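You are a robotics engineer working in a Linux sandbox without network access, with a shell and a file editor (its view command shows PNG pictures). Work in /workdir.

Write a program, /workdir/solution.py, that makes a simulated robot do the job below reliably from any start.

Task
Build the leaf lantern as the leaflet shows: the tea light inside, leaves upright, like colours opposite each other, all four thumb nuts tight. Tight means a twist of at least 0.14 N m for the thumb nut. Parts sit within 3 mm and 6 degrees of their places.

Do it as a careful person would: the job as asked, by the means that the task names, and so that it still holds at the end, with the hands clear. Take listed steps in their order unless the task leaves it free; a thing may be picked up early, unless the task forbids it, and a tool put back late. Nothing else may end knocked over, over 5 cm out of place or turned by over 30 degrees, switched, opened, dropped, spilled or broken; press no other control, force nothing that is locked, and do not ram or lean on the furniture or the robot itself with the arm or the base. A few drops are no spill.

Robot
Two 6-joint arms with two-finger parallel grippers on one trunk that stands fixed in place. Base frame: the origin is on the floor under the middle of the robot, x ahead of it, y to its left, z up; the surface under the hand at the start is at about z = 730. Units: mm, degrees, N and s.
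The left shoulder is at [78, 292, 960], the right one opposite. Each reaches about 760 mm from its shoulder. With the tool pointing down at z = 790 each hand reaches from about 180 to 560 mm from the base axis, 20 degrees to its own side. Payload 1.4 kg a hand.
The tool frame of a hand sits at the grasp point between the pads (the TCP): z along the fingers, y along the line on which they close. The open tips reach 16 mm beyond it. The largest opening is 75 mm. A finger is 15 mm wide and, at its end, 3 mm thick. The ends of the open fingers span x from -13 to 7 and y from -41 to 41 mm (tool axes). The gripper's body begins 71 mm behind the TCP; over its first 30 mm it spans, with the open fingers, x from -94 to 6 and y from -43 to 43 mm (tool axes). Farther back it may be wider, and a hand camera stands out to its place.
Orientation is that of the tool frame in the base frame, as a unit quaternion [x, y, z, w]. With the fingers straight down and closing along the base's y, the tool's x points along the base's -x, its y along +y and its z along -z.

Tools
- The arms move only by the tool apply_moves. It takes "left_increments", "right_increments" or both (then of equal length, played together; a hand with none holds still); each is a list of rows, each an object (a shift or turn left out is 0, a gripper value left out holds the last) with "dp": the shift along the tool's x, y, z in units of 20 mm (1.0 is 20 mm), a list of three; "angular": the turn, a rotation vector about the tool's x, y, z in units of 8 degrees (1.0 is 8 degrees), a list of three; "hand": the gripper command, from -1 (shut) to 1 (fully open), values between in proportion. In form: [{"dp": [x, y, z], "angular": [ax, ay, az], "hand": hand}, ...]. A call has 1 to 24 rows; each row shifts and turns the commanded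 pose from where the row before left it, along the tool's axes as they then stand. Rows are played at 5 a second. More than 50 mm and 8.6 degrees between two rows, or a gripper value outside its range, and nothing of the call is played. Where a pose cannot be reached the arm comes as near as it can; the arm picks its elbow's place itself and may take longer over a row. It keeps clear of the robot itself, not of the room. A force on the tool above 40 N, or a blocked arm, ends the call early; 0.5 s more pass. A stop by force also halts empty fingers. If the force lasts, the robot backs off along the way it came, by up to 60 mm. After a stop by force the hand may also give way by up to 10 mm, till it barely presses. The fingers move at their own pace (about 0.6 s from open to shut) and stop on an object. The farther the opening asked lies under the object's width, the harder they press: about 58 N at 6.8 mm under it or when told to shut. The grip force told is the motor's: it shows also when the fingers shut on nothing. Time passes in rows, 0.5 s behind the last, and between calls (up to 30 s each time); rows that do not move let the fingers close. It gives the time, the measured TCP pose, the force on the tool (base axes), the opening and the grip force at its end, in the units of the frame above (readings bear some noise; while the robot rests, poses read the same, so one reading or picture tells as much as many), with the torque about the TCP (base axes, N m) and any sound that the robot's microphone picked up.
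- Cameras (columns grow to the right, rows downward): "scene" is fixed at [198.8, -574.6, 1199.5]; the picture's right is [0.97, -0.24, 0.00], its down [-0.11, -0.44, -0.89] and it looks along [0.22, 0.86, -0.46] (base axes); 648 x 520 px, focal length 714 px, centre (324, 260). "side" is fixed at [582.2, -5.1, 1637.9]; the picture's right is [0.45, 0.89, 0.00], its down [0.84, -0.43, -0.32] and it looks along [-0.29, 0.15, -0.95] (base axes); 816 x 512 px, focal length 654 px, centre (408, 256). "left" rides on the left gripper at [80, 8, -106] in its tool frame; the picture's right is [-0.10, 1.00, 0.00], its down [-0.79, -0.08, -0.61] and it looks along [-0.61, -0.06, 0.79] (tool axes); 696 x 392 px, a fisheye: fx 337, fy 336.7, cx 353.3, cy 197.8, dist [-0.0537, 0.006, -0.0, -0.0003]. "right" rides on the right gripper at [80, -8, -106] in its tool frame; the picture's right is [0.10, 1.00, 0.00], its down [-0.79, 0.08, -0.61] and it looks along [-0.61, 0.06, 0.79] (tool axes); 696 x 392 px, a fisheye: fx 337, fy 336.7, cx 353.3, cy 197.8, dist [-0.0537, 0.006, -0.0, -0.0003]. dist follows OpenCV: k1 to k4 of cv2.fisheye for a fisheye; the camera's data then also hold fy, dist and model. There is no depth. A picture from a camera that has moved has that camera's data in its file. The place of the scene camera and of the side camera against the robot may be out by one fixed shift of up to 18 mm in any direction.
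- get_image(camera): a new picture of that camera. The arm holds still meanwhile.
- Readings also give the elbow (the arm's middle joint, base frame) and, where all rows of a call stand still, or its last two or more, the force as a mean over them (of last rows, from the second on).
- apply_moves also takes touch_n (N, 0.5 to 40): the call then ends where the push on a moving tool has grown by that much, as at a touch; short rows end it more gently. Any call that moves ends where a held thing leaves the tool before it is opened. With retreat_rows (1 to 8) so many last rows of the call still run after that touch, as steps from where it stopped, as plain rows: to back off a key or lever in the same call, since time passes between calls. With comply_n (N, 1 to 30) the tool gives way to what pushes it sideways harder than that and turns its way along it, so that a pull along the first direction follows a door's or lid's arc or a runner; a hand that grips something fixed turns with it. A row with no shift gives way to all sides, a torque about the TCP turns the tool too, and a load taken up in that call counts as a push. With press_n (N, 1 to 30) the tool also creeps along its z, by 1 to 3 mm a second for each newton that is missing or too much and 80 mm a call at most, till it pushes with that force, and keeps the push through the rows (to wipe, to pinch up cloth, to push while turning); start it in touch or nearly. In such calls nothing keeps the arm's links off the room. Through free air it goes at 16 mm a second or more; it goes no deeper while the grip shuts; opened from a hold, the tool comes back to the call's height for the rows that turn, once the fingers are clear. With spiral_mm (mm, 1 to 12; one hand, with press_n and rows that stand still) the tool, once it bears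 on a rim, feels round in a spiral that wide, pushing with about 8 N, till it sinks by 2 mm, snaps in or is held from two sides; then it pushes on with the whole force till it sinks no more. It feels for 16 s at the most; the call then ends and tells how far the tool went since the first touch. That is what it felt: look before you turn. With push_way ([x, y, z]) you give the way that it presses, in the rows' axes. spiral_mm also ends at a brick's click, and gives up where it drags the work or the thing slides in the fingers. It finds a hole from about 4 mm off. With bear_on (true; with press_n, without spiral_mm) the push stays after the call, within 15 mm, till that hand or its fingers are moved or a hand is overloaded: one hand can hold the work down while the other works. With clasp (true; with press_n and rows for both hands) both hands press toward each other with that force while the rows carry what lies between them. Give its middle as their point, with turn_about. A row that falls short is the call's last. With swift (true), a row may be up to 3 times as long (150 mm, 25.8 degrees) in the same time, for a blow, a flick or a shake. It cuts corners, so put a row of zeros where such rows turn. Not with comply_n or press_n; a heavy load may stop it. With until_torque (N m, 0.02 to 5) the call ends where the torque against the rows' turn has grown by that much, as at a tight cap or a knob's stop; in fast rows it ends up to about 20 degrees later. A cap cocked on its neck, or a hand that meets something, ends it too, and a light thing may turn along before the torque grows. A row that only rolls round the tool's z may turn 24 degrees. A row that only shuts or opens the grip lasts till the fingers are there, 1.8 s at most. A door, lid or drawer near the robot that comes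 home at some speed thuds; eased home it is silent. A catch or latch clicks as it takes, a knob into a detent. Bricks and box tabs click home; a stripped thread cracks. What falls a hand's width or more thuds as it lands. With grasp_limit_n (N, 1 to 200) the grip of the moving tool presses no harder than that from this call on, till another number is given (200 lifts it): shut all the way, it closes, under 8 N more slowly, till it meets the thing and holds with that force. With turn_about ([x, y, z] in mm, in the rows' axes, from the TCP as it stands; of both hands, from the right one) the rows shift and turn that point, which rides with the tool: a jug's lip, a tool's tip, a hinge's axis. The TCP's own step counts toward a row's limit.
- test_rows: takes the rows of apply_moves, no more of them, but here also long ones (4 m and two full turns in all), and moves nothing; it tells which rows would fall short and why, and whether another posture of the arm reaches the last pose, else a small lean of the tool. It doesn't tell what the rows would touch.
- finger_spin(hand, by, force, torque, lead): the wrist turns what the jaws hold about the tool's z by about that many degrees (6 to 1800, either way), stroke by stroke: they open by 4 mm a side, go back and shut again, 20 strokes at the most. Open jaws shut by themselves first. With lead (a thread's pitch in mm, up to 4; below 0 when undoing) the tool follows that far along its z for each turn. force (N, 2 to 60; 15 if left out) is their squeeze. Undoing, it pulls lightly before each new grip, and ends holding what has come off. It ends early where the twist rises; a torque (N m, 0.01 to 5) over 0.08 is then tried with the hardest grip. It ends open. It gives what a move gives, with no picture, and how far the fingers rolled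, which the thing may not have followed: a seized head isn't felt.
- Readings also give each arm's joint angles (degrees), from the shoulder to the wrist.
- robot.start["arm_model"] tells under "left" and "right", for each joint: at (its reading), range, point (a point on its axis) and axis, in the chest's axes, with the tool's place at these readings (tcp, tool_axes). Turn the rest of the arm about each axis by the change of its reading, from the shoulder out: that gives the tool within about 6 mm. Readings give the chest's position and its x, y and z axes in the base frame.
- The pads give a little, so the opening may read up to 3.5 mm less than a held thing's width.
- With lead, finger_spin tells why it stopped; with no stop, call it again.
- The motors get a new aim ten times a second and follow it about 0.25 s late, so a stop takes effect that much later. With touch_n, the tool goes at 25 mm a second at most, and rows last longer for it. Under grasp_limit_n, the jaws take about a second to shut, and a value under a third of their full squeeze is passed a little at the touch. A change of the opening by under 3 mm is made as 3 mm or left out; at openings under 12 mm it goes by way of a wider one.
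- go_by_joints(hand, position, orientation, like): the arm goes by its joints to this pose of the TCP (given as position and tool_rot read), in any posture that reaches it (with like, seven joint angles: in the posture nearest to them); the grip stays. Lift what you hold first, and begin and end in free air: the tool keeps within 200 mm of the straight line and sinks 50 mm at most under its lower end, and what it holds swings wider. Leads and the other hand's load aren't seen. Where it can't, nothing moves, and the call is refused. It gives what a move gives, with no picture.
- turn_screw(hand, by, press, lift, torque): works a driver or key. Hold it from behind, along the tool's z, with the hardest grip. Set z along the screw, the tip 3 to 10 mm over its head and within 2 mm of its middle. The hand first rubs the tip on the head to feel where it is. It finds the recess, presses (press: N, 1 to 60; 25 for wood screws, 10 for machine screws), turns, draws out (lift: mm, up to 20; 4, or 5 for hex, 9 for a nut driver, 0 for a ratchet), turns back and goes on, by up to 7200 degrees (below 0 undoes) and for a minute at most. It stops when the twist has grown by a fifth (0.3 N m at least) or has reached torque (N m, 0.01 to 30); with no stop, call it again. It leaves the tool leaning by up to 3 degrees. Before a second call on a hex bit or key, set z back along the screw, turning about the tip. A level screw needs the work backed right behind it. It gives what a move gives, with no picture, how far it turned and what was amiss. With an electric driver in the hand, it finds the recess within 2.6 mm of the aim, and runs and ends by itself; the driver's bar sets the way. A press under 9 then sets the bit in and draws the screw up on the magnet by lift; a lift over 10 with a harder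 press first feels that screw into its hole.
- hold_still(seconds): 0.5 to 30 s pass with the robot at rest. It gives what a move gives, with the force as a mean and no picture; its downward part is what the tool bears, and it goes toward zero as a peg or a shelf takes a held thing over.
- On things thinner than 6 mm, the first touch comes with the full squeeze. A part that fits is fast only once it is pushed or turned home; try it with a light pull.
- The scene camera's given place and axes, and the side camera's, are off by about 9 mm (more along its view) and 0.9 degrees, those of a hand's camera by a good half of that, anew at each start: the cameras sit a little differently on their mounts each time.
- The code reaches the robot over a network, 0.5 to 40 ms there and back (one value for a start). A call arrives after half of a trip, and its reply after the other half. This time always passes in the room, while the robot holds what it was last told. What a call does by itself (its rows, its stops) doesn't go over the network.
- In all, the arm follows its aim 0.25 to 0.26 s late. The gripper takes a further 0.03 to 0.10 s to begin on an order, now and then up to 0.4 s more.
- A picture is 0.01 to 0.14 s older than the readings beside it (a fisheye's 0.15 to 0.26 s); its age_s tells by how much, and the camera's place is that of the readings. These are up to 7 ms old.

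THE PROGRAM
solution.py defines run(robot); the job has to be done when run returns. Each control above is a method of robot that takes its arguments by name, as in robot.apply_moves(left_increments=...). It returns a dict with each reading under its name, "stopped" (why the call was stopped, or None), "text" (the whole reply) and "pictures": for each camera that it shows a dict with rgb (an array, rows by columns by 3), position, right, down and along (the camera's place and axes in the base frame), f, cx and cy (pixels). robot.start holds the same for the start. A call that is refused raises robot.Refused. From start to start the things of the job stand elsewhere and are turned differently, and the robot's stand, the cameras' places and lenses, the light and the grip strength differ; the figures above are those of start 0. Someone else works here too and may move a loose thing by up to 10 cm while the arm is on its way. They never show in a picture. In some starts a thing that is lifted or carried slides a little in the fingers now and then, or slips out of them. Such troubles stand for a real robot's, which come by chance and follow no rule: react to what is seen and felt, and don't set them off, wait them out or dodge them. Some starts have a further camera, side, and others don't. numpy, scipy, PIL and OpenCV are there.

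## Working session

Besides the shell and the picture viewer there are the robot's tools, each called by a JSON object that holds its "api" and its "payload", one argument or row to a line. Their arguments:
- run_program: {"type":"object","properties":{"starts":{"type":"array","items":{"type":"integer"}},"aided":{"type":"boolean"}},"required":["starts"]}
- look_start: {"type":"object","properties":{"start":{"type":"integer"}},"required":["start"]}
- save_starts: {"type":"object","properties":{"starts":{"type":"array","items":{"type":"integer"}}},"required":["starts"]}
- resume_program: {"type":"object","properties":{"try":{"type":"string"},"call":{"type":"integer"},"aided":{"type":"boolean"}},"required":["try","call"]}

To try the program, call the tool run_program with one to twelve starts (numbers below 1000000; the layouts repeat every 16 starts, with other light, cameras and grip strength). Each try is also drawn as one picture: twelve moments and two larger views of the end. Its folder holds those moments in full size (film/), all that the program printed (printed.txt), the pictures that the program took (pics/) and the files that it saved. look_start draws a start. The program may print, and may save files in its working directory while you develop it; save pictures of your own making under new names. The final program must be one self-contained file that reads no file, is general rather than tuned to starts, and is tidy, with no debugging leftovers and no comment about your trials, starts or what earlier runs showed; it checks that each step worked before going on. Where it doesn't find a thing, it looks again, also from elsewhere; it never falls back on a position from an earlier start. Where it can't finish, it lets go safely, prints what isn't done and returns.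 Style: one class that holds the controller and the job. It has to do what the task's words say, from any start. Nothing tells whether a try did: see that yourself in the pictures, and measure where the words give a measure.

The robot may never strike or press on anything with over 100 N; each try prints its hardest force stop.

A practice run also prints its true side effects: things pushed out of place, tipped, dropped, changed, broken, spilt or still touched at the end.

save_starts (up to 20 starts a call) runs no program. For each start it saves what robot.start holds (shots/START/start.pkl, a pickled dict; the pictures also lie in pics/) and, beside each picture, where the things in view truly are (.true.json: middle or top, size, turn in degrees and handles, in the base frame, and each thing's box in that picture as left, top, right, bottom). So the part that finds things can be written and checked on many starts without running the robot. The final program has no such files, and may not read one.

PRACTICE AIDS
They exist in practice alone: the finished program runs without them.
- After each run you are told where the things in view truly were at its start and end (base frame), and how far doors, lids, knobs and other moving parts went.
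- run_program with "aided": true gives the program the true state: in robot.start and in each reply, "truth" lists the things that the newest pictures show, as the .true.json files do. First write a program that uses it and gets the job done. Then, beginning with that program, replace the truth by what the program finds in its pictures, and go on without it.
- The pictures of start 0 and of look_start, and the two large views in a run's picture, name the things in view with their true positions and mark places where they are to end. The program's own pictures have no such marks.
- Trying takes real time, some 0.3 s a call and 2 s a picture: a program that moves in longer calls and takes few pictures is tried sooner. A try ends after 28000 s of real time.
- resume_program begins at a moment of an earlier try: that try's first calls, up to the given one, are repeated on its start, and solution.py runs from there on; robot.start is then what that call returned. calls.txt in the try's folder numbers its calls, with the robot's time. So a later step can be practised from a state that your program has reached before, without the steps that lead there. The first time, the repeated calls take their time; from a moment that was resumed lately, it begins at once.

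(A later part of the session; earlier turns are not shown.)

{"api": "run_program", "payload": {
  "starts": [512,513,514,515,517,519,520,522,523,525,526,527]
}}

```text
start 512: the program ran to its end; ended at 1844 s after 1524 calls; force stops 0; side effects: none; picture: runs/039_start512/film.png
truly, at the start (base frame, mm): battery tea light middle [293.0, -74.0, 755.0], turned 100.0 degrees; grooved post middle [300.0, 437.0, 789.0], turned -90.0 degrees; lantern pane middle [343.0, -113.0, 788.0], turned -90.0 degrees; grooved post middle [300.0, 382.0, 789.0], turned -90.0 degrees; lantern pane middle [433.0, -113.0, 788.0], turned -90.0 degrees; grooved post middle [300.0, 327.0, 789.0], turned -90.0 degrees; lantern pane middle [478.0, -113.0, 788.0], turned -90.0 degrees; grooved post middle [300.0, 272.0, 789.0], turned -90.0 degrees; lantern pane middle [388.0, -113.0, 788.0], turned -90.0 degrees; lantern roof middle [422.0, 301.0, 750.0], turned 138.0 degrees; lantern dome middle [190.0, 109.0, 757.0], turned 77.0 degrees; thumb nut middle [251.0, 66.0, 746.0], turned -65.0 degrees; thumb nut middle [290.0, 24.0, 746.0], turned 5.0 degrees; thumb nut middle [288.0, 148.0, 746.0], turned 158.0 degrees; thumb nut middle [293.0, 106.0, 746.0], turned -101.0 degrees; lantern base middle [405.0, 122.0, 803.0], turned -90.0 degrees
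truly, at the end (base frame, mm): battery tea light middle [406.0, 122.0, 768.0], turned -8.0 degrees; grooved post middle [454.0, 73.0, 801.0], turned -180.0 degrees; lantern pane middle [454.0, 123.0, 800.0], turned -90.0 degrees; grooved post middle [355.0, 172.0, 801.0], turned -91.0 degrees; lantern pane middle [405.0, 73.0, 800.0], turned -180.0 degrees; grooved post middle [355.0, 73.0, 801.0], turned -179.0 degrees; lantern pane middle [355.0, 122.0, 800.0], turned -90.0 degrees; grooved post middle [455.0, 173.0, 801.0], turned -90.0 degrees; lantern pane middle [404.0, 172.0, 800.0], turned -180.0 degrees; lantern roof middle [405.0, 122.0, 862.0], turned 90.0 degrees; lantern dome middle [404.0, 122.0, 882.0], turned 147.0 degrees; thumb nut middle [355.0, 173.0, 863.0], turned -45.0 degrees; thumb nut middle [455.0, 73.0, 863.0], turned 101.0 degrees; thumb nut middle [455.0, 173.0, 863.0], turned -176.0 degrees; thumb nut middle [355.0, 73.0, 863.0], turned 106.0 degrees; leaf pane middle [346.0, 608.0, 739.0], turned 0.0 degrees
The lantern is built.

start 513: the program ran to its end; ended at 1806 s after 1498 calls; force stops 0; side effects: none; picture: runs/039_start513/film.png
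truly, at the start (base frame, mm): battery tea light middle [380.0, -340.0, 755.0], turned -19.0 degrees; grooved post middle [400.0, 287.0, 789.0], turned -90.0 degrees; lantern pane middle [444.0, -263.0, 788.0], turned -90.0 degrees; grooved post middle [400.0, 232.0, 789.0], turned -90.0 degrees; lantern pane middle [534.0, -263.0, 788.0], turned -90.0 degrees; grooved post middle [400.0, 177.0, 789.0], turned -90.0 degrees; lantern pane middle [579.0, -263.0, 788.0], turned -90.0 degrees; grooved post middle [400.0, 122.0, 789.0], turned -90.0 degrees; lantern pane middle [489.0, -263.0, 788.0], turned -90.0 degrees; lantern roof middle [512.0, 176.0, 749.0], turned -13.0 degrees; lantern dome middle [302.0, -321.0, 757.0], turned 83.0 degrees; thumb nut middle [341.0, 77.0, 746.0], turned -170.0 degrees; thumb nut middle [342.0, -53.0, 746.0], turned -168.0 degrees; thumb nut middle [403.0, 2.0, 746.0], turned -112.0 degrees; thumb nut middle [393.0, -56.0, 746.0], turned 23.0 degrees; lantern work board middle [450.0, -28.0, 745.0], turned -90.0 degrees
truly, at the end (base frame, mm): battery tea light middle [506.0, -29.0, 768.0], turned 21.0 degrees; grooved post middle [555.0, -79.0, 801.0], turned -180.0 degrees; lantern pane middle [554.0, -29.0, 800.0], turned -90.0 degrees; grooved post middle [555.0, 21.0, 801.0], turned -91.0 degrees; lantern pane middle [505.0, -79.0, 800.0], turned -180.0 degrees; grooved post middle [455.0, -79.0, 801.0], turned -178.0 degrees; lantern pane middle [454.0, -29.0, 800.0], turned -90.0 degrees; grooved post middle [455.0, 21.0, 801.0], turned 180.0 degrees; lantern pane middle [505.0, 21.0, 800.0], turned -180.0 degrees; lantern roof middle [505.0, -30.0, 862.0], turned 0.0 degrees; lantern dome middle [505.0, -30.0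, 882.0], turned 158.0 degrees; thumb nut middle [555.0, 21.0, 863.0], turned -39.0 degrees; thumb nut middle [555.0, -79.0, 863.0], turned 19.0 degrees; thumb nut middle [455.0, 21.0, 863.0], turned -176.0 degrees; thumb nut middle [455.0, -79.0, 863.0], turned -53.0 degrees; leaf pane middle [446.0, 458.0, 739.0], turned 0.0 degrees
The lantern is built.

start 514: the program ran to its end; ended at 1869 s after 1563 calls; force stops 0; side effects: none; picture: runs/039_start514/film.png
truly, at the start (base frame, mm): battery tea light middle [407.0, -220.0, 755.0], turned -16.0 degrees; grooved post middle [400.0, 287.0, 789.0], turned -90.0 degrees; lantern pane middle [447.0, -263.0, 788.0], turned -90.0 degrees; grooved post middle [400.0, 232.0, 789.0], turned -90.0 degrees; lantern pane middle [533.0, -263.0, 788.0], turned -90.0 degrees; grooved post middle [400.0, 177.0, 789.0], turned -90.0 degrees; lantern pane middle [578.0, -263.0, 788.0], turned -90.0 degrees; grooved post middle [400.0, 122.0, 789.0], turned -90.0 degrees; lantern pane middle [489.0, -263.0, 788.0], turned -90.0 degrees; lantern roof middle [565.0, 254.0, 749.0], turned -175.0 degrees; lantern dome middle [495.0, -162.0, 757.0], turned -141.0 degrees; thumb nut middle [487.0, 69.0, 747.0], turned -90.0 degrees; thumb nut middle [345.0, -3.0, 746.0], turned -90.0 degrees; thumb nut middle [405.0, -106.0, 747.0], turned 169.0 degrees; thumb nut middle [347.0, -45.0, 746.0], turned -137.0 degrees; lantern work board middle [450.0, -28.0, 745.0], turned -90.0 degrees
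truly, at the end (base frame, mm): battery tea light middle [505.0, -30.0, 768.0], turned 33.0 degrees; grooved post middle [555.0, 21.0, 801.0], turned -90.0 degrees; lantern pane middle [554.0, -29.0, 800.0], turned -90.0 degrees; grooved post middle [455.0, -79.0, 801.0], turned -179.0 degrees; lantern pane middle [505.0, -79.0, 800.0], turned 180.0 degrees; grooved post middle [455.0, 21.0, 801.0], turned -91.0 degrees; lantern pane middle [454.0, -29.0, 800.0], turned -90.0 degrees; grooved post middle [554.0, -79.0, 801.0], turned 180.0 degrees; lantern pane middle [505.0, 21.0, 800.0], turned 180.0 degrees; lantern roof middle [505.0, -30.0, 862.0], turned 180.0 degrees; lantern dome middle [505.0, -29.0, 882.0], turned -126.0 degrees; thumb nut middle [455.0, 21.0, 863.0], turned -145.0 degrees; thumb nut middle [555.0, 21.0, 863.0], turned -64.0 degrees; thumb nut middle [555.0, -79.0, 863.0], turned -23.0 degrees; thumb nut middle [455.0, -79.0, 863.0], turned 77.0 degrees; leaf pane middle [446.0, 458.0, 739.0], turned 0.0 degrees
The lantern is built.

start 515: the program ran to its end; ended at 1930 s after 1571 calls; force stops 0; side effects: none; picture: runs/039_start515/film.png
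truly, at the start (base frame, mm): battery tea light middle [228.0, -44.0, 755.0], turned 154.0 degrees; grooved post middle [350.0, 337.0, 789.0], turned -90.0 degrees; lantern pane middle [394.0, -213.0, 788.0], turned -90.0 degrees; grooved post middle [350.0, 282.0, 789.0], turned -90.0 degrees; lantern pane middle [484.0, -213.0, 788.0], turned -90.0 degrees; grooved post middle [350.0, 227.0, 789.0], turned -90.0 degrees; lantern pane middle [529.0, -213.0, 788.0], turned -90.0 degrees; grooved post middle [350.0, 172.0, 789.0], turned -90.0 degrees; lantern pane middle [439.0, -213.0, 788.0], turned -90.0 degrees; lantern roof middle [534.0, 322.0, 749.0], turned -93.0 degrees; lantern dome middle [332.0, -302.0, 757.0], turned 10.0 degrees; thumb nut middle [329.0, 131.0, 746.0], turned 95.0 degrees; thumb nut middle [347.0, -85.0, 746.0], turned -145.0 degrees; thumb nut middle [295.0, -8.0, 746.0], turned -90.0 degrees; thumb nut middle [295.0, -63.0, 746.0], turned -90.0 degrees; lantern work board middle [400.0, 22.0, 745.0], turned -90.0 degrees
truly, at the end (base frame, mm): battery tea light middle [457.0, 22.0, 768.0], turned 92.0 degrees; grooved post middle [505.0, -28.0, 801.0], turned 179.0 degrees; lantern pane middle [506.0, 21.0, 800.0], turned -90.0 degrees; grooved post middle [506.0, 72.0, 801.0], turned -91.0 degrees; lantern pane middle [455.0, -28.0, 800.0], turned 180.0 degrees; grooved post middle [406.0, -27.0, 801.0], turned 179.0 degrees; lantern pane middle [406.0, 23.0, 800.0], turned -90.0 degrees; grooved post middle [406.0, 72.0, 801.0], turned 180.0 degrees; lantern pane middle [457.0, 73.0, 800.0], turned 180.0 degrees; lantern roof middle [457.0, 22.0, 862.0], turned 180.0 degrees; lantern dome middle [457.0, 22.0, 882.0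], turned 55.0 degrees; thumb nut middle [406.0, 72.0, 863.0], turned 79.0 degrees; thumb nut middle [506.0, -28.0, 863.0], turned 59.0 degrees; thumb nut middle [406.0, -28.0, 863.0], turned -84.0 degrees; thumb nut middle [506.0, 72.0, 863.0], turned -57.0 degrees; leaf pane middle [396.0, 508.0, 739.0], turned 0.0 degrees
The lantern is built.

start 517: the program ran to its end; ended at 2004 s after 1689 calls; force stops 0; side effects: none; picture: runs/039_start517/film.png
truly, at the start (base frame, mm): battery tea light middle [331.0, -211.0, 755.0], turned -70.0 degrees; grooved post middle [450.0, 337.0, 789.0], turned -90.0 degrees; lantern pane middle [494.0, -213.0, 788.0], turned -90.0 degrees; grooved post middle [450.0, 282.0, 789.0], turned -90.0 degrees; lantern pane middle [584.0, -213.0, 788.0], turned -90.0 degrees; grooved post middle [450.0, 227.0, 789.0], turned -90.0 degrees; lantern pane middle [629.0, -213.0, 788.0], turned -90.0 degrees; grooved post middle [450.0, 172.0, 789.0], turned -90.0 degrees; lantern pane middle [539.0, -213.0, 788.0], turned -90.0 degrees; lantern roof middle [607.0, 341.0, 749.0], turned 136.0 degrees; lantern dome middle [332.0, -73.0, 757.0], turned 172.0 degrees; thumb nut middle [469.0, 130.0, 746.0], turned -121.0 degrees; thumb nut middle [470.0, -74.0, 747.0], turned -29.0 degrees; thumb nut middle [396.0, 47.0, 746.0], turned 113.0 degrees; thumb nut middle [441.0, 76.0, 746.0], turned -83.0 degrees; leaf pane middle [496.0, 508.0, 739.0], turned 0.0 degrees
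truly, at the end (base frame, mm): battery tea light middle [554.0, 21.0, 768.0], turned -52.0 degrees; grooved post middle [603.0, 71.0, 801.0], turned -91.0 degrees; lantern pane middle [604.0, 22.0, 800.0], turned -90.0 degrees; grooved post middle [604.0, -29.0, 801.0], turned -90.0 degrees; lantern pane middle [554.0, -28.0, 800.0], turned 180.0 degrees; grooved post middle [503.0, -28.0, 801.0], turned -179.0 degrees; lantern pane middle [503.0, 21.0, 800.0], turned -90.0 degrees; grooved post middle [504.0, 71.0, 801.0], turned -90.0 degrees; lantern pane middle [553.0, 72.0, 800.0], turned 180.0 degrees; lantern roof middle [554.0, 21.0, 862.0], turned 90.0 degrees; lantern dome middle [555.0, 22.0, 882.0], turned 145.0 degrees; thumb nut middle [604.0, 71.0, 863.0], turned -15.0 degrees; thumb nut middle [503.0, -29.0, 863.0], turned -130.0 degrees; thumb nut middle [504.0, 71.0, 863.0], turned 49.0 degrees; thumb nut middle [603.0, -29.0, 863.0], turned 160.0 degrees; leaf pane middle [496.0, 508.0, 739.0], turned 0.0 degrees
The lantern is built.

start 519: the program ran to its end; ended at 1853 s after 1485 calls; force stops 0; side effects: none; picture: runs/039_start519/film.png
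truly, at the start (base frame, mm): battery tea light middle [294.0, -141.0, 755.0], turned 67.0 degrees; grooved post middle [300.0, 437.0, 789.0], turned -90.0 degrees; lantern pane middle [343.0, -113.0, 788.0], turned -90.0 degrees; grooved post middle [300.0, 382.0, 789.0], turned -90.0 degrees; lantern pane middle [433.0, -113.0, 788.0], turned -90.0 degrees; grooved post middle [300.0, 327.0, 789.0], turned -90.0 degrees; lantern pane middle [478.0, -113.0, 788.0], turned -90.0 degrees; grooved post middle [300.0, 272.0, 789.0], turned -90.0 degrees; lantern pane middle [388.0, -113.0, 788.0], turned -90.0 degrees; lantern roof middle [412.0, 385.0, 749.0], turned 170.0 degrees; lantern dome middle [476.0, -3.0, 757.0], turned 88.0 degrees; thumb nut middle [246.0, 154.0, 746.0], turned 163.0 degrees; thumb nut middle [286.0, 173.0, 746.0], turned -87.0 degrees; thumb nut middle [353.0, 229.0, 746.0], turned 45.0 degrees; thumb nut middle [293.0, 35.0, 746.0], turned -132.0 degrees; lantern base middle [405.0, 122.0, 803.0], turned -90.0 degrees
truly, at the end (base frame, mm): battery tea light middle [406.0, 120.0, 768.0], turned -32.0 degrees; grooved post middle [455.0, 72.0, 801.0], turned 91.0 degrees; lantern pane middle [455.0, 121.0, 800.0], turned -91.0 degrees; grooved post middle [355.0, 172.0, 801.0], turned -91.0 degrees; lantern pane middle [405.0, 72.0, 800.0], turned 180.0 degrees; grooved post middle [355.0, 72.0, 801.0], turned -179.0 degrees; lantern pane middle [355.0, 122.0, 800.0], turned -90.0 degrees; grooved post middle [455.0, 172.0, 801.0], turned -89.0 degrees; lantern pane middle [405.0, 171.0, 800.0], turned 180.0 degrees; lantern roof middle [406.0, 121.0, 862.0], turned 90.0 degrees; lantern dome middle [405.0, 122.0, 882.0],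 turned 177.0 degrees; thumb nut middle [355.0, 72.0, 863.0], turned 27.0 degrees; thumb nut middle [455.0, 172.0, 863.0], turned 42.0 degrees; thumb nut middle [355.0, 172.0, 863.0], turned -28.0 degrees; thumb nut middle [455.0, 72.0, 863.0], turned -30.0 degrees; leaf pane middle [346.0, 608.0, 739.0], turned 0.0 degrees
The lantern is built.

start 520: the program ran to its end; ended at 1770 s after 1477 calls; force stops 0; side effects: none; picture: runs/039_start520/film.png
truly, at the start (base frame, mm): battery tea light middle [438.0, -95.0, 755.0], turned -173.0 degrees; grooved post middle [400.0, 337.0, 789.0], turned -90.0 degrees; lantern pane middle [443.0, -213.0, 788.0], turned -90.0 degrees; grooved post middle [400.0, 282.0, 789.0], turned -90.0 degrees; lantern pane middle [533.0, -213.0, 788.0], turned -90.0 degrees; grooved post middle [400.0, 227.0, 789.0], turned -90.0 degrees; lantern pane middle [578.0, -213.0, 788.0], turned -90.0 degrees; grooved post middle [400.0, 172.0, 789.0], turned -90.0 degrees; lantern pane middle [488.0, -213.0, 788.0], turned -90.0 degrees; lantern roof middle [555.0, 251.0, 749.0], turned -112.0 degrees; lantern dome middle [399.0, -246.0, 757.0], turned 93.0 degrees; thumb nut middle [411.0, 33.0, 747.0], turned 124.0 degrees; thumb nut middle [388.0, 115.0, 746.0], turned 154.0 degrees; thumb nut middle [375.0, -39.0, 746.0], turned 6.0 degrees; thumb nut middle [345.0, 111.0, 746.0], turned -52.0 degrees; lantern work board middle [450.0, 22.0, 745.0], turned -90.0 degrees
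truly, at the end (base frame, mm): battery tea light middle [504.0, 22.0, 768.0], turned -149.0 degrees; grooved post middle [554.0, 73.0, 801.0], turned -90.0 degrees; lantern pane middle [554.0, 23.0, 800.0], turned -90.0 degrees; grooved post middle [555.0, -27.0, 801.0], turned -179.0 degrees; lantern pane middle [505.0, -28.0, 800.0], turned -180.0 degrees; grooved post middle [454.0, -28.0, 801.0], turned -179.0 degrees; lantern pane middle [454.0, 22.0, 800.0], turned -90.0 degrees; grooved post middle [454.0, 72.0, 801.0], turned 180.0 degrees; lantern pane middle [505.0, 72.0, 800.0], turned -179.0 degrees; lantern roof middle [505.0, 22.0, 862.0], turned -180.0 degrees; lantern dome middle [505.0, 22.0, 882.0], turned 124.0 degrees; thumb nut middle [455.0, -28.0, 863.0], turned -13.0 degrees; thumb nut middle [454.0, 72.0, 863.0], turned 92.0 degrees; thumb nut middle [555.0, -27.0, 863.0], turned 134.0 degrees; thumb nut middle [554.0, 73.0, 863.0], turned 28.0 degrees; leaf pane middle [446.0, 508.0, 739.0], turned 0.0 degrees
The lantern is built.

start 522: the program ran to its end; ended at 2073 s after 1702 calls; force stops 0; side effects: none; picture: runs/039_start522/film.png
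truly, at the start (base frame, mm): battery tea light middle [263.0, 159.0, 752.0], turned 131.0 degrees; grooved post middle [400.0, 437.0, 789.0], turned -90.0 degrees; lantern pane middle [443.0, -113.0, 788.0], turned -90.0 degrees; grooved post middle [400.0, 382.0, 789.0], turned -90.0 degrees; lantern pane middle [533.0, -113.0, 788.0], turned -90.0 degrees; grooved post middle [400.0, 327.0, 789.0], turned -90.0 degrees; lantern pane middle [578.0, -113.0, 788.0], turned -90.0 degrees; grooved post middle [400.0, 272.0, 789.0], turned -90.0 degrees; lantern pane middle [488.0, -113.0, 788.0], turned -90.0 degrees; lantern roof middle [553.0, 369.0, 749.0], turned -105.0 degrees; lantern dome middle [530.0, -219.0, 757.0], turned -69.0 degrees; thumb nut middle [411.0, 109.0, 747.0], turned -42.0 degrees; thumb nut middle [361.0, 175.0, 746.0], turned -80.0 degrees; thumb nut middle [345.0, 92.0, 746.0], turned -90.0 degrees; thumb nut middle [406.0, 38.0, 747.0], turned -46.0 degrees; lantern work board middle [450.0, 122.0, 745.0], turned -90.0 degrees
truly, at the end (base frame, mm): battery tea light middle [508.0, 121.0, 768.0], turned 155.0 degrees; grooved post middle [457.0, 171.0, 801.0], turned -90.0 degrees; lantern pane middle [557.0, 121.0, 800.0], turned -90.0 degrees; grooved post middle [457.0, 71.0, 801.0], turned -90.0 degrees; lantern pane middle [508.0, 71.0, 800.0], turned 180.0 degrees; grooved post middle [557.0, 171.0, 801.0], turned -91.0 degrees; lantern pane middle [457.0, 120.0, 800.0], turned -90.0 degrees; grooved post middle [557.0, 71.0, 801.0], turned -90.0 degrees; lantern pane middle [508.0, 171.0, 800.0], turned -180.0 degrees; lantern roof middle [507.0, 121.0, 862.0], turned 180.0 degrees; lantern dome middle [508.0, 122.0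, 882.0], turned -24.0 degrees; thumb nut middle [557.0, 171.0, 863.0], turned 66.0 degrees; thumb nut middle [457.0, 171.0, 863.0], turned -132.0 degrees; thumb nut middle [457.0, 71.0, 863.0], turned 98.0 degrees; thumb nut middle [557.0, 71.0, 863.0], turned 125.0 degrees; leaf pane middle [446.0, 608.0, 739.0], turned 0.0 degrees
The lantern is built.

start 523: the program ran to its end; ended at 1894 s after 1650 calls; force stops 0; side effects: none; picture: runs/039_start523/film.png
truly, at the start (base frame, mm): battery tea light middle [338.0, -103.0, 755.0], turned -75.0 degrees; grooved post middle [450.0, 237.0, 789.0], turned -90.0 degrees; lantern pane middle [494.0, -313.0, 788.0], turned -90.0 degrees; grooved post middle [450.0, 182.0, 789.0], turned -90.0 degrees; lantern pane middle [584.0, -313.0, 788.0], turned -90.0 degrees; grooved post middle [450.0, 127.0, 789.0], turned -90.0 degrees; lantern pane middle [629.0, -313.0, 788.0], turned -90.0 degrees; grooved post middle [450.0, 72.0, 789.0], turned -90.0 degrees; lantern pane middle [539.0, -313.0, 788.0], turned -90.0 degrees; lantern roof middle [589.0, 133.0, 749.0], turned 79.0 degrees; lantern dome middle [368.0, -420.0, 757.0], turned 42.0 degrees; thumb nut middle [535.0, 22.0, 747.0], turned 38.0 degrees; thumb nut middle [446.0, -28.0, 746.0], turned 57.0 degrees; thumb nut middle [491.0, -189.0, 746.0], turned 121.0 degrees; thumb nut middle [437.0, -128.0, 746.0], turned -28.0 degrees; lantern work board middle [500.0, -78.0, 745.0], turned -90.0 degrees
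truly, at the end (base frame, mm): battery tea light middle [556.0, -77.0, 768.0], turned -77.0 degrees; grooved post middle [607.0, -27.0, 801.0], turned -91.0 degrees; lantern pane middle [556.0, -27.0, 800.0], turned -180.0 degrees; grooved post middle [507.0, -127.0, 801.0], turned -179.0 degrees; lantern pane middle [506.0, -76.0, 800.0], turned 90.0 degrees; grooved post middle [507.0, -27.0, 801.0], turned -91.0 degrees; lantern pane middle [557.0, -126.0, 800.0], turned 0.0 degrees; grooved post middle [606.0, -127.0, 801.0], turned -90.0 degrees; lantern pane middle [606.0, -76.0, 800.0], turned -91.0 degrees; lantern roof middle [557.0, -78.0, 862.0], turned 90.0 degrees; lantern dome middle [558.0, -77.0, 882.0], turned 86.0 degrees; thumb nut middle [507.0, -27.0, 863.0], turned -1.0 degrees; thumb nut middle [506.0, -127.0, 863.0], turned -117.0 degrees; thumb nut middle [606.0, -127.0, 863.0], turned -17.0 degrees; thumb nut middle [607.0, -27.0, 863.0], turned 78.0 degrees; leaf pane middle [496.0, 408.0, 739.0], turned 0.0 degrees
The lantern is built.

start 525: the program ran to its end; ended at 1830 s after 1552 calls; force stops 0; side effects: none; picture: runs/039_start525/film.png
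truly, at the start (base frame, mm): battery tea light middle [287.0, -47.0, 755.0], turned 139.0 degrees; grooved post middle [350.0, 287.0, 789.0], turned -90.0 degrees; lantern pane middle [393.0, -263.0, 788.0], turned -90.0 degrees; grooved post middle [350.0, 232.0, 789.0], turned -90.0 degrees; lantern pane middle [483.0, -263.0, 788.0], turned -90.0 degrees; grooved post middle [350.0, 177.0, 789.0], turned -90.0 degrees; lantern pane middle [528.0, -263.0, 788.0], turned -90.0 degrees; grooved post middle [350.0, 122.0, 789.0], turned -90.0 degrees; lantern pane middle [438.0, -263.0, 788.0], turned -90.0 degrees; lantern roof middle [513.0, 149.0, 749.0], turned 3.0 degrees; lantern dome middle [343.0, -361.0, 757.0], turned 95.0 degrees; thumb nut middle [295.0, 52.0, 746.0], turned -90.0 degrees; thumb nut middle [343.0, -91.0, 746.0], turned 26.0 degrees; thumb nut middle [347.0, -137.0, 746.0], turned 20.0 degrees; thumb nut middle [340.0, -15.0, 746.0], turned 96.0 degrees; lantern work board middle [400.0, -28.0, 745.0], turned -90.0 degrees
truly, at the end (base frame, mm): battery tea light middle [457.0, -28.0, 768.0], turned 116.0 degrees; grooved post middle [506.0, 22.0, 801.0], turned -91.0 degrees; lantern pane middle [405.0, -27.0, 800.0], turned -90.0 degrees; grooved post middle [406.0, -78.0, 801.0], turned -179.0 degrees; lantern pane middle [456.0, 23.0, 800.0], turned 180.0 degrees; grooved post middle [405.0, 22.0, 801.0], turned -89.0 degrees; lantern pane middle [506.0, -28.0, 800.0], turned -91.0 degrees; grooved post middle [505.0, -78.0, 801.0], turned -179.0 degrees; lantern pane middle [455.0, -78.0, 800.0], turned 180.0 degrees; lantern roof middle [456.0, -29.0, 862.0], turned 0.0 degrees; lantern dome middle [456.0, -29.0, 882.0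], turned 141.0 degrees; thumb nut middle [405.0, 22.0, 863.0], turned -107.0 degrees; thumb nut middle [505.0, 22.0, 863.0], turned 140.0 degrees; thumb nut middle [506.0, -78.0, 863.0], turned -109.0 degrees; thumb nut middle [406.0, -78.0, 863.0], turned -135.0 degrees; leaf pane middle [396.0, 458.0, 739.0], turned 0.0 degrees
The lantern is built.

start 526: the program ran to its end; ended at 1786 s after 1496 calls; force stops 0; side effects: none; picture: runs/039_start526/film.png
truly, at the start (base frame, mm): battery tea light middle [232.0, 106.0, 755.0], turned 138.0 degrees; grooved post middle [300.0, 337.0, 789.0], turned -90.0 degrees; lantern pane middle [344.0, -213.0, 788.0], turned -90.0 degrees; grooved post middle [300.0, 282.0, 789.0], turned -90.0 degrees; lantern pane middle [434.0, -213.0, 788.0], turned -90.0 degrees; grooved post middle [300.0, 227.0, 789.0], turned -90.0 degrees; lantern pane middle [479.0, -213.0, 788.0], turned -90.0 degrees; grooved post middle [300.0, 172.0, 789.0], turned -90.0 degrees; lantern pane middle [389.0, -213.0, 788.0], turned -90.0 degrees; lantern roof middle [422.0, 292.0, 749.0], turned -51.0 degrees; lantern dome middle [222.0, -264.0, 757.0], turned -161.0 degrees; thumb nut middle [298.0, 113.0, 746.0], turned -153.0 degrees; thumb nut middle [301.0, 30.0, 746.0], turned 122.0 degrees; thumb nut middle [245.0, -8.0, 746.0], turned -90.0 degrees; thumb nut middle [295.0, -86.0, 746.0], turned -167.0 degrees; lantern work board middle [350.0, 22.0, 745.0], turned -90.0 degrees
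truly, at the end (base frame, mm): battery tea light middle [406.0, 23.0, 768.0], turned -165.0 degrees; grooved post middle [356.0, -28.0, 801.0], turned -179.0 degrees; grooved post middle [456.0, 73.0, 801.0], turned 179.0 degrees; lantern pane middle [407.0, -28.0, 800.0], turned -180.0 degrees; grooved post middle [356.0, 72.0, 801.0], turned -179.0 degrees; lantern pane middle [356.0, 22.0, 800.0], turned -90.0 degrees; grooved post middle [456.0, -27.0, 801.0], turned -178.0 degrees; lantern pane middle [406.0, 73.0, 800.0], turned -179.0 degrees; lantern roof middle [407.0, 22.0, 862.0], turned -90.0 degrees; lantern dome middle [407.0, 22.0, 882.0], turned 155.0 degrees; thumb nut middle [356.0, 72.0, 863.0], turned 151.0 degrees; thumb nut middle [357.0, -28.0, 863.0], turned -40.0 degrees; thumb nut middle [456.0, 73.0, 863.0], turned 27.0 degrees; thumb nut middle [457.0, -27.0, 863.0], turned -52.0 degrees; leaf pane middle [346.0, 508.0, 739.0], turned 0.0 degrees; leaf pane middle [451.0, 497.0, 739.0], turned 144.0 degrees
The lantern is built.

start 527: the program ran to its end; ended at 1906 s after 1612 calls; force stops 0; side effects: none; picture: runs/039_start527/film.png
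truly, at the start (base frame, mm): battery tea light middle [335.0, -114.0, 755.0], turned 34.0 degrees; grooved post middle [450.0, 287.0, 789.0], turned -90.0 degrees; lantern pane middle [494.0, -263.0, 788.0], turned -90.0 degrees; grooved post middle [450.0, 232.0, 789.0], turned -90.0 degrees; lantern pane middle [584.0, -263.0, 788.0], turned -90.0 degrees; grooved post middle [450.0, 177.0, 789.0], turned -90.0 degrees; lantern pane middle [629.0, -263.0, 788.0], turned -90.0 degrees; grooved post middle [450.0, 122.0, 789.0], turned -90.0 degrees; lantern pane middle [539.0, -263.0, 788.0], turned -90.0 degrees; lantern roof middle [553.0, 216.0, 749.0], turned -4.0 degrees; lantern dome middle [340.0, -202.0, 757.0], turned 87.0 degrees; thumb nut middle [447.0, 53.0, 746.0], turned 48.0 degrees; thumb nut middle [504.0, 79.0, 746.0], turned -101.0 degrees; thumb nut middle [401.0, -27.0, 746.0], turned 118.0 degrees; thumb nut middle [456.0, -47.0, 747.0], turned -17.0 degrees; lantern work board middle [500.0, -28.0, 745.0], turned -90.0 degrees
truly, at the end (base frame, mm): battery tea light middle [556.0, -28.0, 768.0], turned 38.0 degrees; grooved post middle [605.0, -76.0, 801.0], turned -90.0 degrees; lantern pane middle [605.0, -26.0, 800.0], turned -90.0 degrees; grooved post middle [606.0, 24.0, 801.0], turned -90.0 degrees; lantern pane middle [555.0, -77.0, 800.0], turned 180.0 degrees; grooved post middle [506.0, -76.0, 801.0], turned 180.0 degrees; lantern pane middle [505.0, -26.0, 800.0], turned -90.0 degrees; grooved post middle [506.0, 23.0, 801.0], turned -92.0 degrees; lantern pane middle [556.0, 24.0, 800.0], turned -180.0 degrees; lantern roof middle [557.0, -27.0, 862.0], turned 0.0 degrees; lantern dome middle [558.0, -27.0, 882.0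], turned 101.0 degrees; thumb nut middle [506.0, 23.0, 863.0], turned 74.0 degrees; thumb nut middle [606.0, 24.0, 863.0], turned 71.0 degrees; thumb nut middle [506.0, -77.0, 863.0], turned 29.0 degrees; thumb nut middle [606.0, -76.0, 863.0], turned 164.0 degrees; leaf pane middle [496.0, 458.0, 739.0], turned 0.0 degrees
The lantern is built.
```

```bash
cd /workdir; ls runs/039_start523 runs/039_start523/film; cmp solution.py solution_039.py && echo unchanged
```

```text
runs/039_start523:
calls.txt
film
film.png
pics
printed.txt
solution.py

runs/039_start523/film:
00_0s.png
01_58s.png
02_147s.png
03_209s.png
04_324s.png
05_449s.png
06_682s.png
07_933s.png
08_1157s.png
09_1351s.png
10_1662s.png
11_1894s.png
unchanged
```

View /workdir/runs/039_start523/film.png

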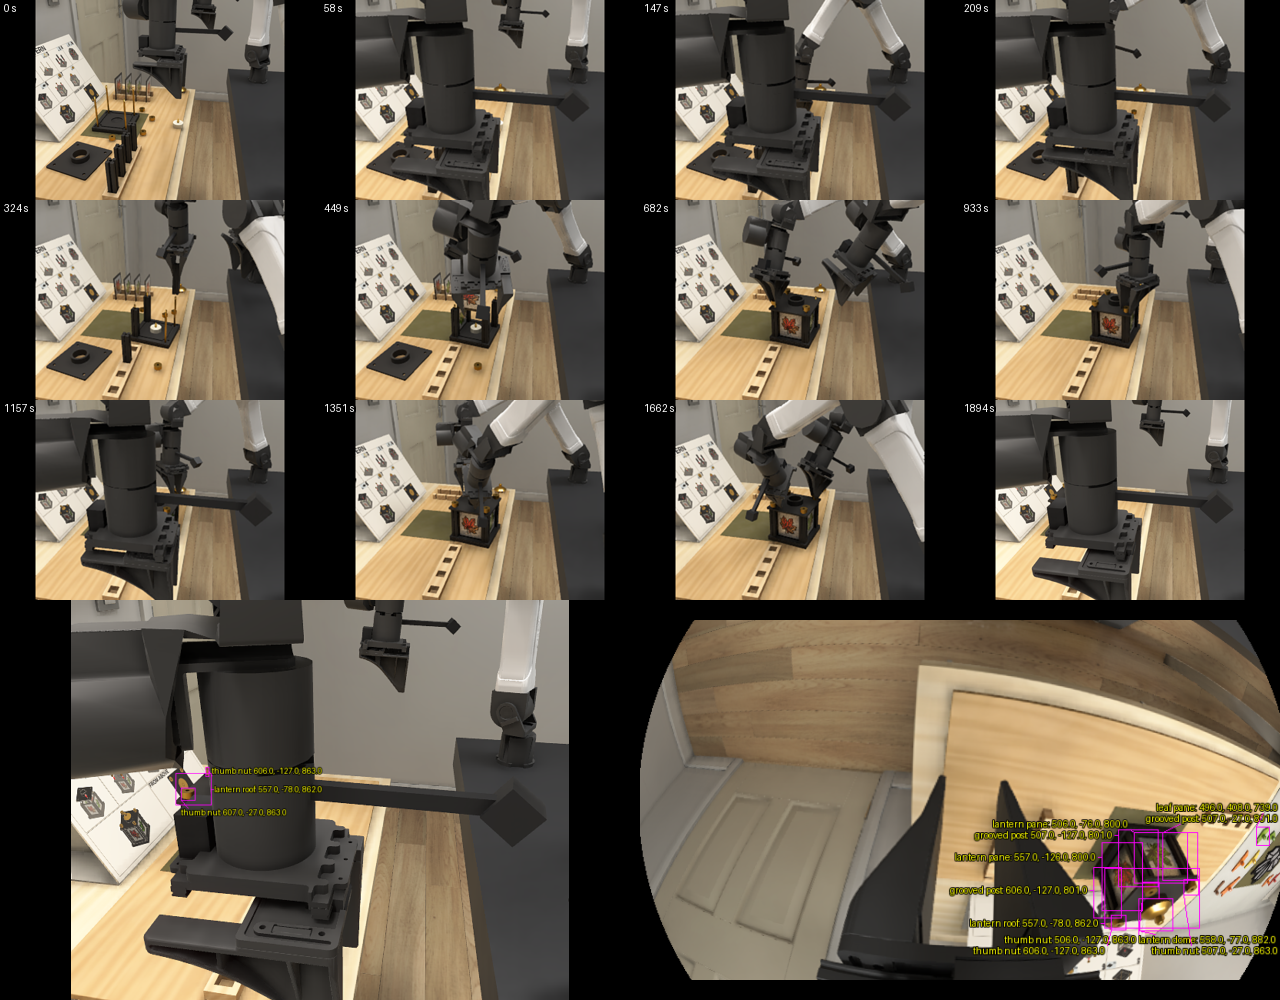

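View /workdir/runs/038_start412/film.png

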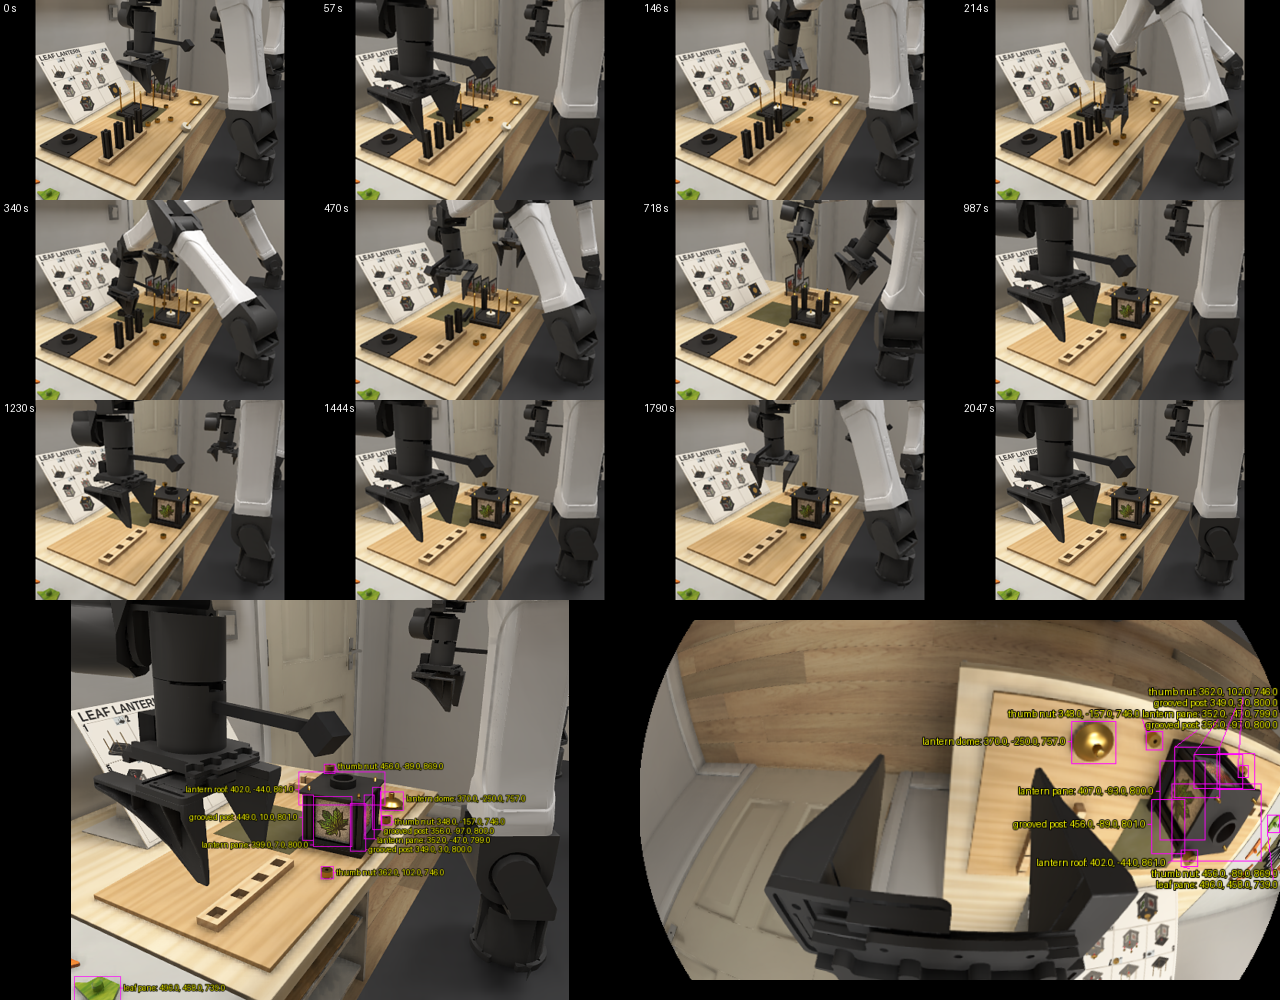

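```bash
cd /workdir; cmp solution.py solution_039.py && echo same; wc solution.py; ls runs | grep 039; ls runs/039_start523; for d in runs/039_*; do echo $d $(grep -ci "thud" $d/calls.txt) $(grep -ci "left the tool\|leaves the tool" $d/calls.txt) $(wc -l < $d/calls.txt); done
```

```text
same
  2195  14454 121506 solution.py
039_start512
039_start513
039_start514
039_start515
039_start517
039_start519
039_start520
039_start522
039_start523
039_start525
039_start526
039_start527
calls.txt
film
film.png
pics
printed.txt
solution.py
runs/039_start512 0 0 1524
runs/039_start513 0 0 1498
runs/039_start514 0 0 1563
runs/039_start515 0 0 1571
runs/039_start517 0 0 1689
runs/039_start519 0 0 1485
runs/039_start520 0 0 1477
runs/039_start522 0 0 1702
runs/039_start523 0 0 1650
runs/039_start525 0 0 1552
runs/039_start526 0 0 1496
runs/039_start527 0 0 1612
```

```bash
cd /workdir; cat src/j_job.py
```

```text
    # ------------------------------------------------------------------------ the job

    def attempt(self, step, *arguments):
        """Does a step; after any trouble, frees the hands from the work and begins the step anew."""
        for tries in range(1, TRIES + 1):
            try:
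                if tries > 1:
                    self.recover()
                return step(*arguments)
            except self.Trouble:
                if tries == TRIES:
                    raise

    def recover(self):
        for hand, arm in self.arms.items():
            if arm.load == "base":
                self.put_lantern_down(hand)
            if not arm.load and self.width(hand) < arm.release - 3:
                self.set_opening(hand, arm.release)
            self.back_off(hand)
            arm.aim = self.reading(hand)

    def find_missing(self):
        for name in list(self.missing):
            self.search(name)

    def waiting(self, names):
        """Those of the parts that are not yet built in."""
        return [name for name in names if name not in self.family("base")]

    def install(self, names, seat):
        """Builds one of these parts in at the seat, unless one is there. Returns its name."""
        self.find_missing()
        for name in names:
            if name in self.family("base") and length(self.offset(name, seat)[:2]) < 10:
                return name
        hand, name = self.fetch(self.waiting(names), seat)
        seat = self.insert(hand, name, seat)
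        if name in NUTS:
            self.start_nut(hand, name, seat)
        else:
            self.let_go(hand, name, seat)
        return name

    def fasten(self, seat, tight):
        name = self.install(NUTS, seat)
        self.run_down(name)
        if tight:
            self.tighten(name)

    def light_if_handy(self):
        """Puts the tea light in while the base is still on its mat, if that is easily reached."""
        self.find_missing()
        if self.plan("light", LIGHT_SEAT, 15).hand:
            self.install(["light"], LIGHT_SEAT)

    def clear_site(self):
        """Moves what lies in the way of the base, or would be too close beside the lantern to be taken."""
        self.find_missing()
        moving = length(self.site - self.where("base")).max() > 15
        for name in [arm.load for arm in self.arms.values() if arm.load]:
            self.set_aside(name)
        for name in self.loose():
            in_the_way = moving and self.in_lane([name], self.site)
            if in_the_way or self.ease(name, self.where(name), self.surroundings(name, self.site)) > 14:
                self.set_aside(name)

    def bring_to(self, site, move, within):
        """Moves the base in that way until it is within so many mm and degrees of the site."""
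        for _ in range(4):
            if length(twist_between(site, self.where("base"))) > within:
                move(site)

    def crown(self):
        """Takes the lantern back to its mat, and puts the dome on."""
        self.find_missing()
        if self.waiting(["dome"]):
            self.clear_site()
            with suppress(self.Trouble):
                self.attempt(self.bring_to, self.site, self.carry_lantern, 2)
        self.install(["dome"], DOME_SEAT)

    def build(self):
        """The steps of the leaflet. Yields the name of each before it is done."""
        yield "the tea light"
        self.survey()
        self.site = self.choose_site()
        self.attempt(self.light_if_handy)
        self.attempt(self.clear_site)
        self.attempt(self.bring_to, self.site, self.drag_base, 14)
        self.attempt(self.install, ["light"], LIGHT_SEAT)
        yield "the posts"
        for place_for_post in POST_SEATS:
            self.attempt(self.install, POSTS, place_for_post)
        yield "the panes"
        first = self.attempt(self.install, PANES, PANE_SEATS[0])
        alike = [name for name in PANES if (name in self.red) == (first in self.red)]
        for place_for_pane in PANE_SEATS[1:3]:
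            self.attempt(self.install, [name for name in PANES if name not in alike], place_for_pane)
        self.attempt(self.install, alike, PANE_SEATS[3])
        yield "the roof"
        self.attempt(self.install, ["roof"], ROOF_PLACE)
        self.parts["base"].kind = KINDS["lantern"]
        yield "the thumb nuts"
        for place_for_nut in NUT_SEATS:
            self.attempt(self.install, NUTS, place_for_nut)
        for tight, place_for_nut in product((False, True, True), NUT_SEATS):
            self.attempt(self.fasten, place_for_nut, tight)
        yield "the dome"
        self.site = pose(MAT)
        self.attempt(self.crown)

    def stand_down(self):
        """Puts down what the hands hold, and takes them clear of the work."""
        self.recover()
        for arm in self.arms.values():
            if arm.load:
                self.set_aside(arm.load)
        for hand in HANDS:
            self.park(hand)

    def work(self):
        begun = []
        try:
            for step in self.build():
                begun.append(step)
            print("The lantern is built.")
        except (self.Trouble, self.robot.Refused) as trouble:
            print(f"The lantern is not finished: {begun[-1]} and all after that are not done, because {trouble}.")
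        with suppress(self.Trouble, self.robot.Refused):
            if "base" in self.parts:
                self.attempt(self.stand_down)
```

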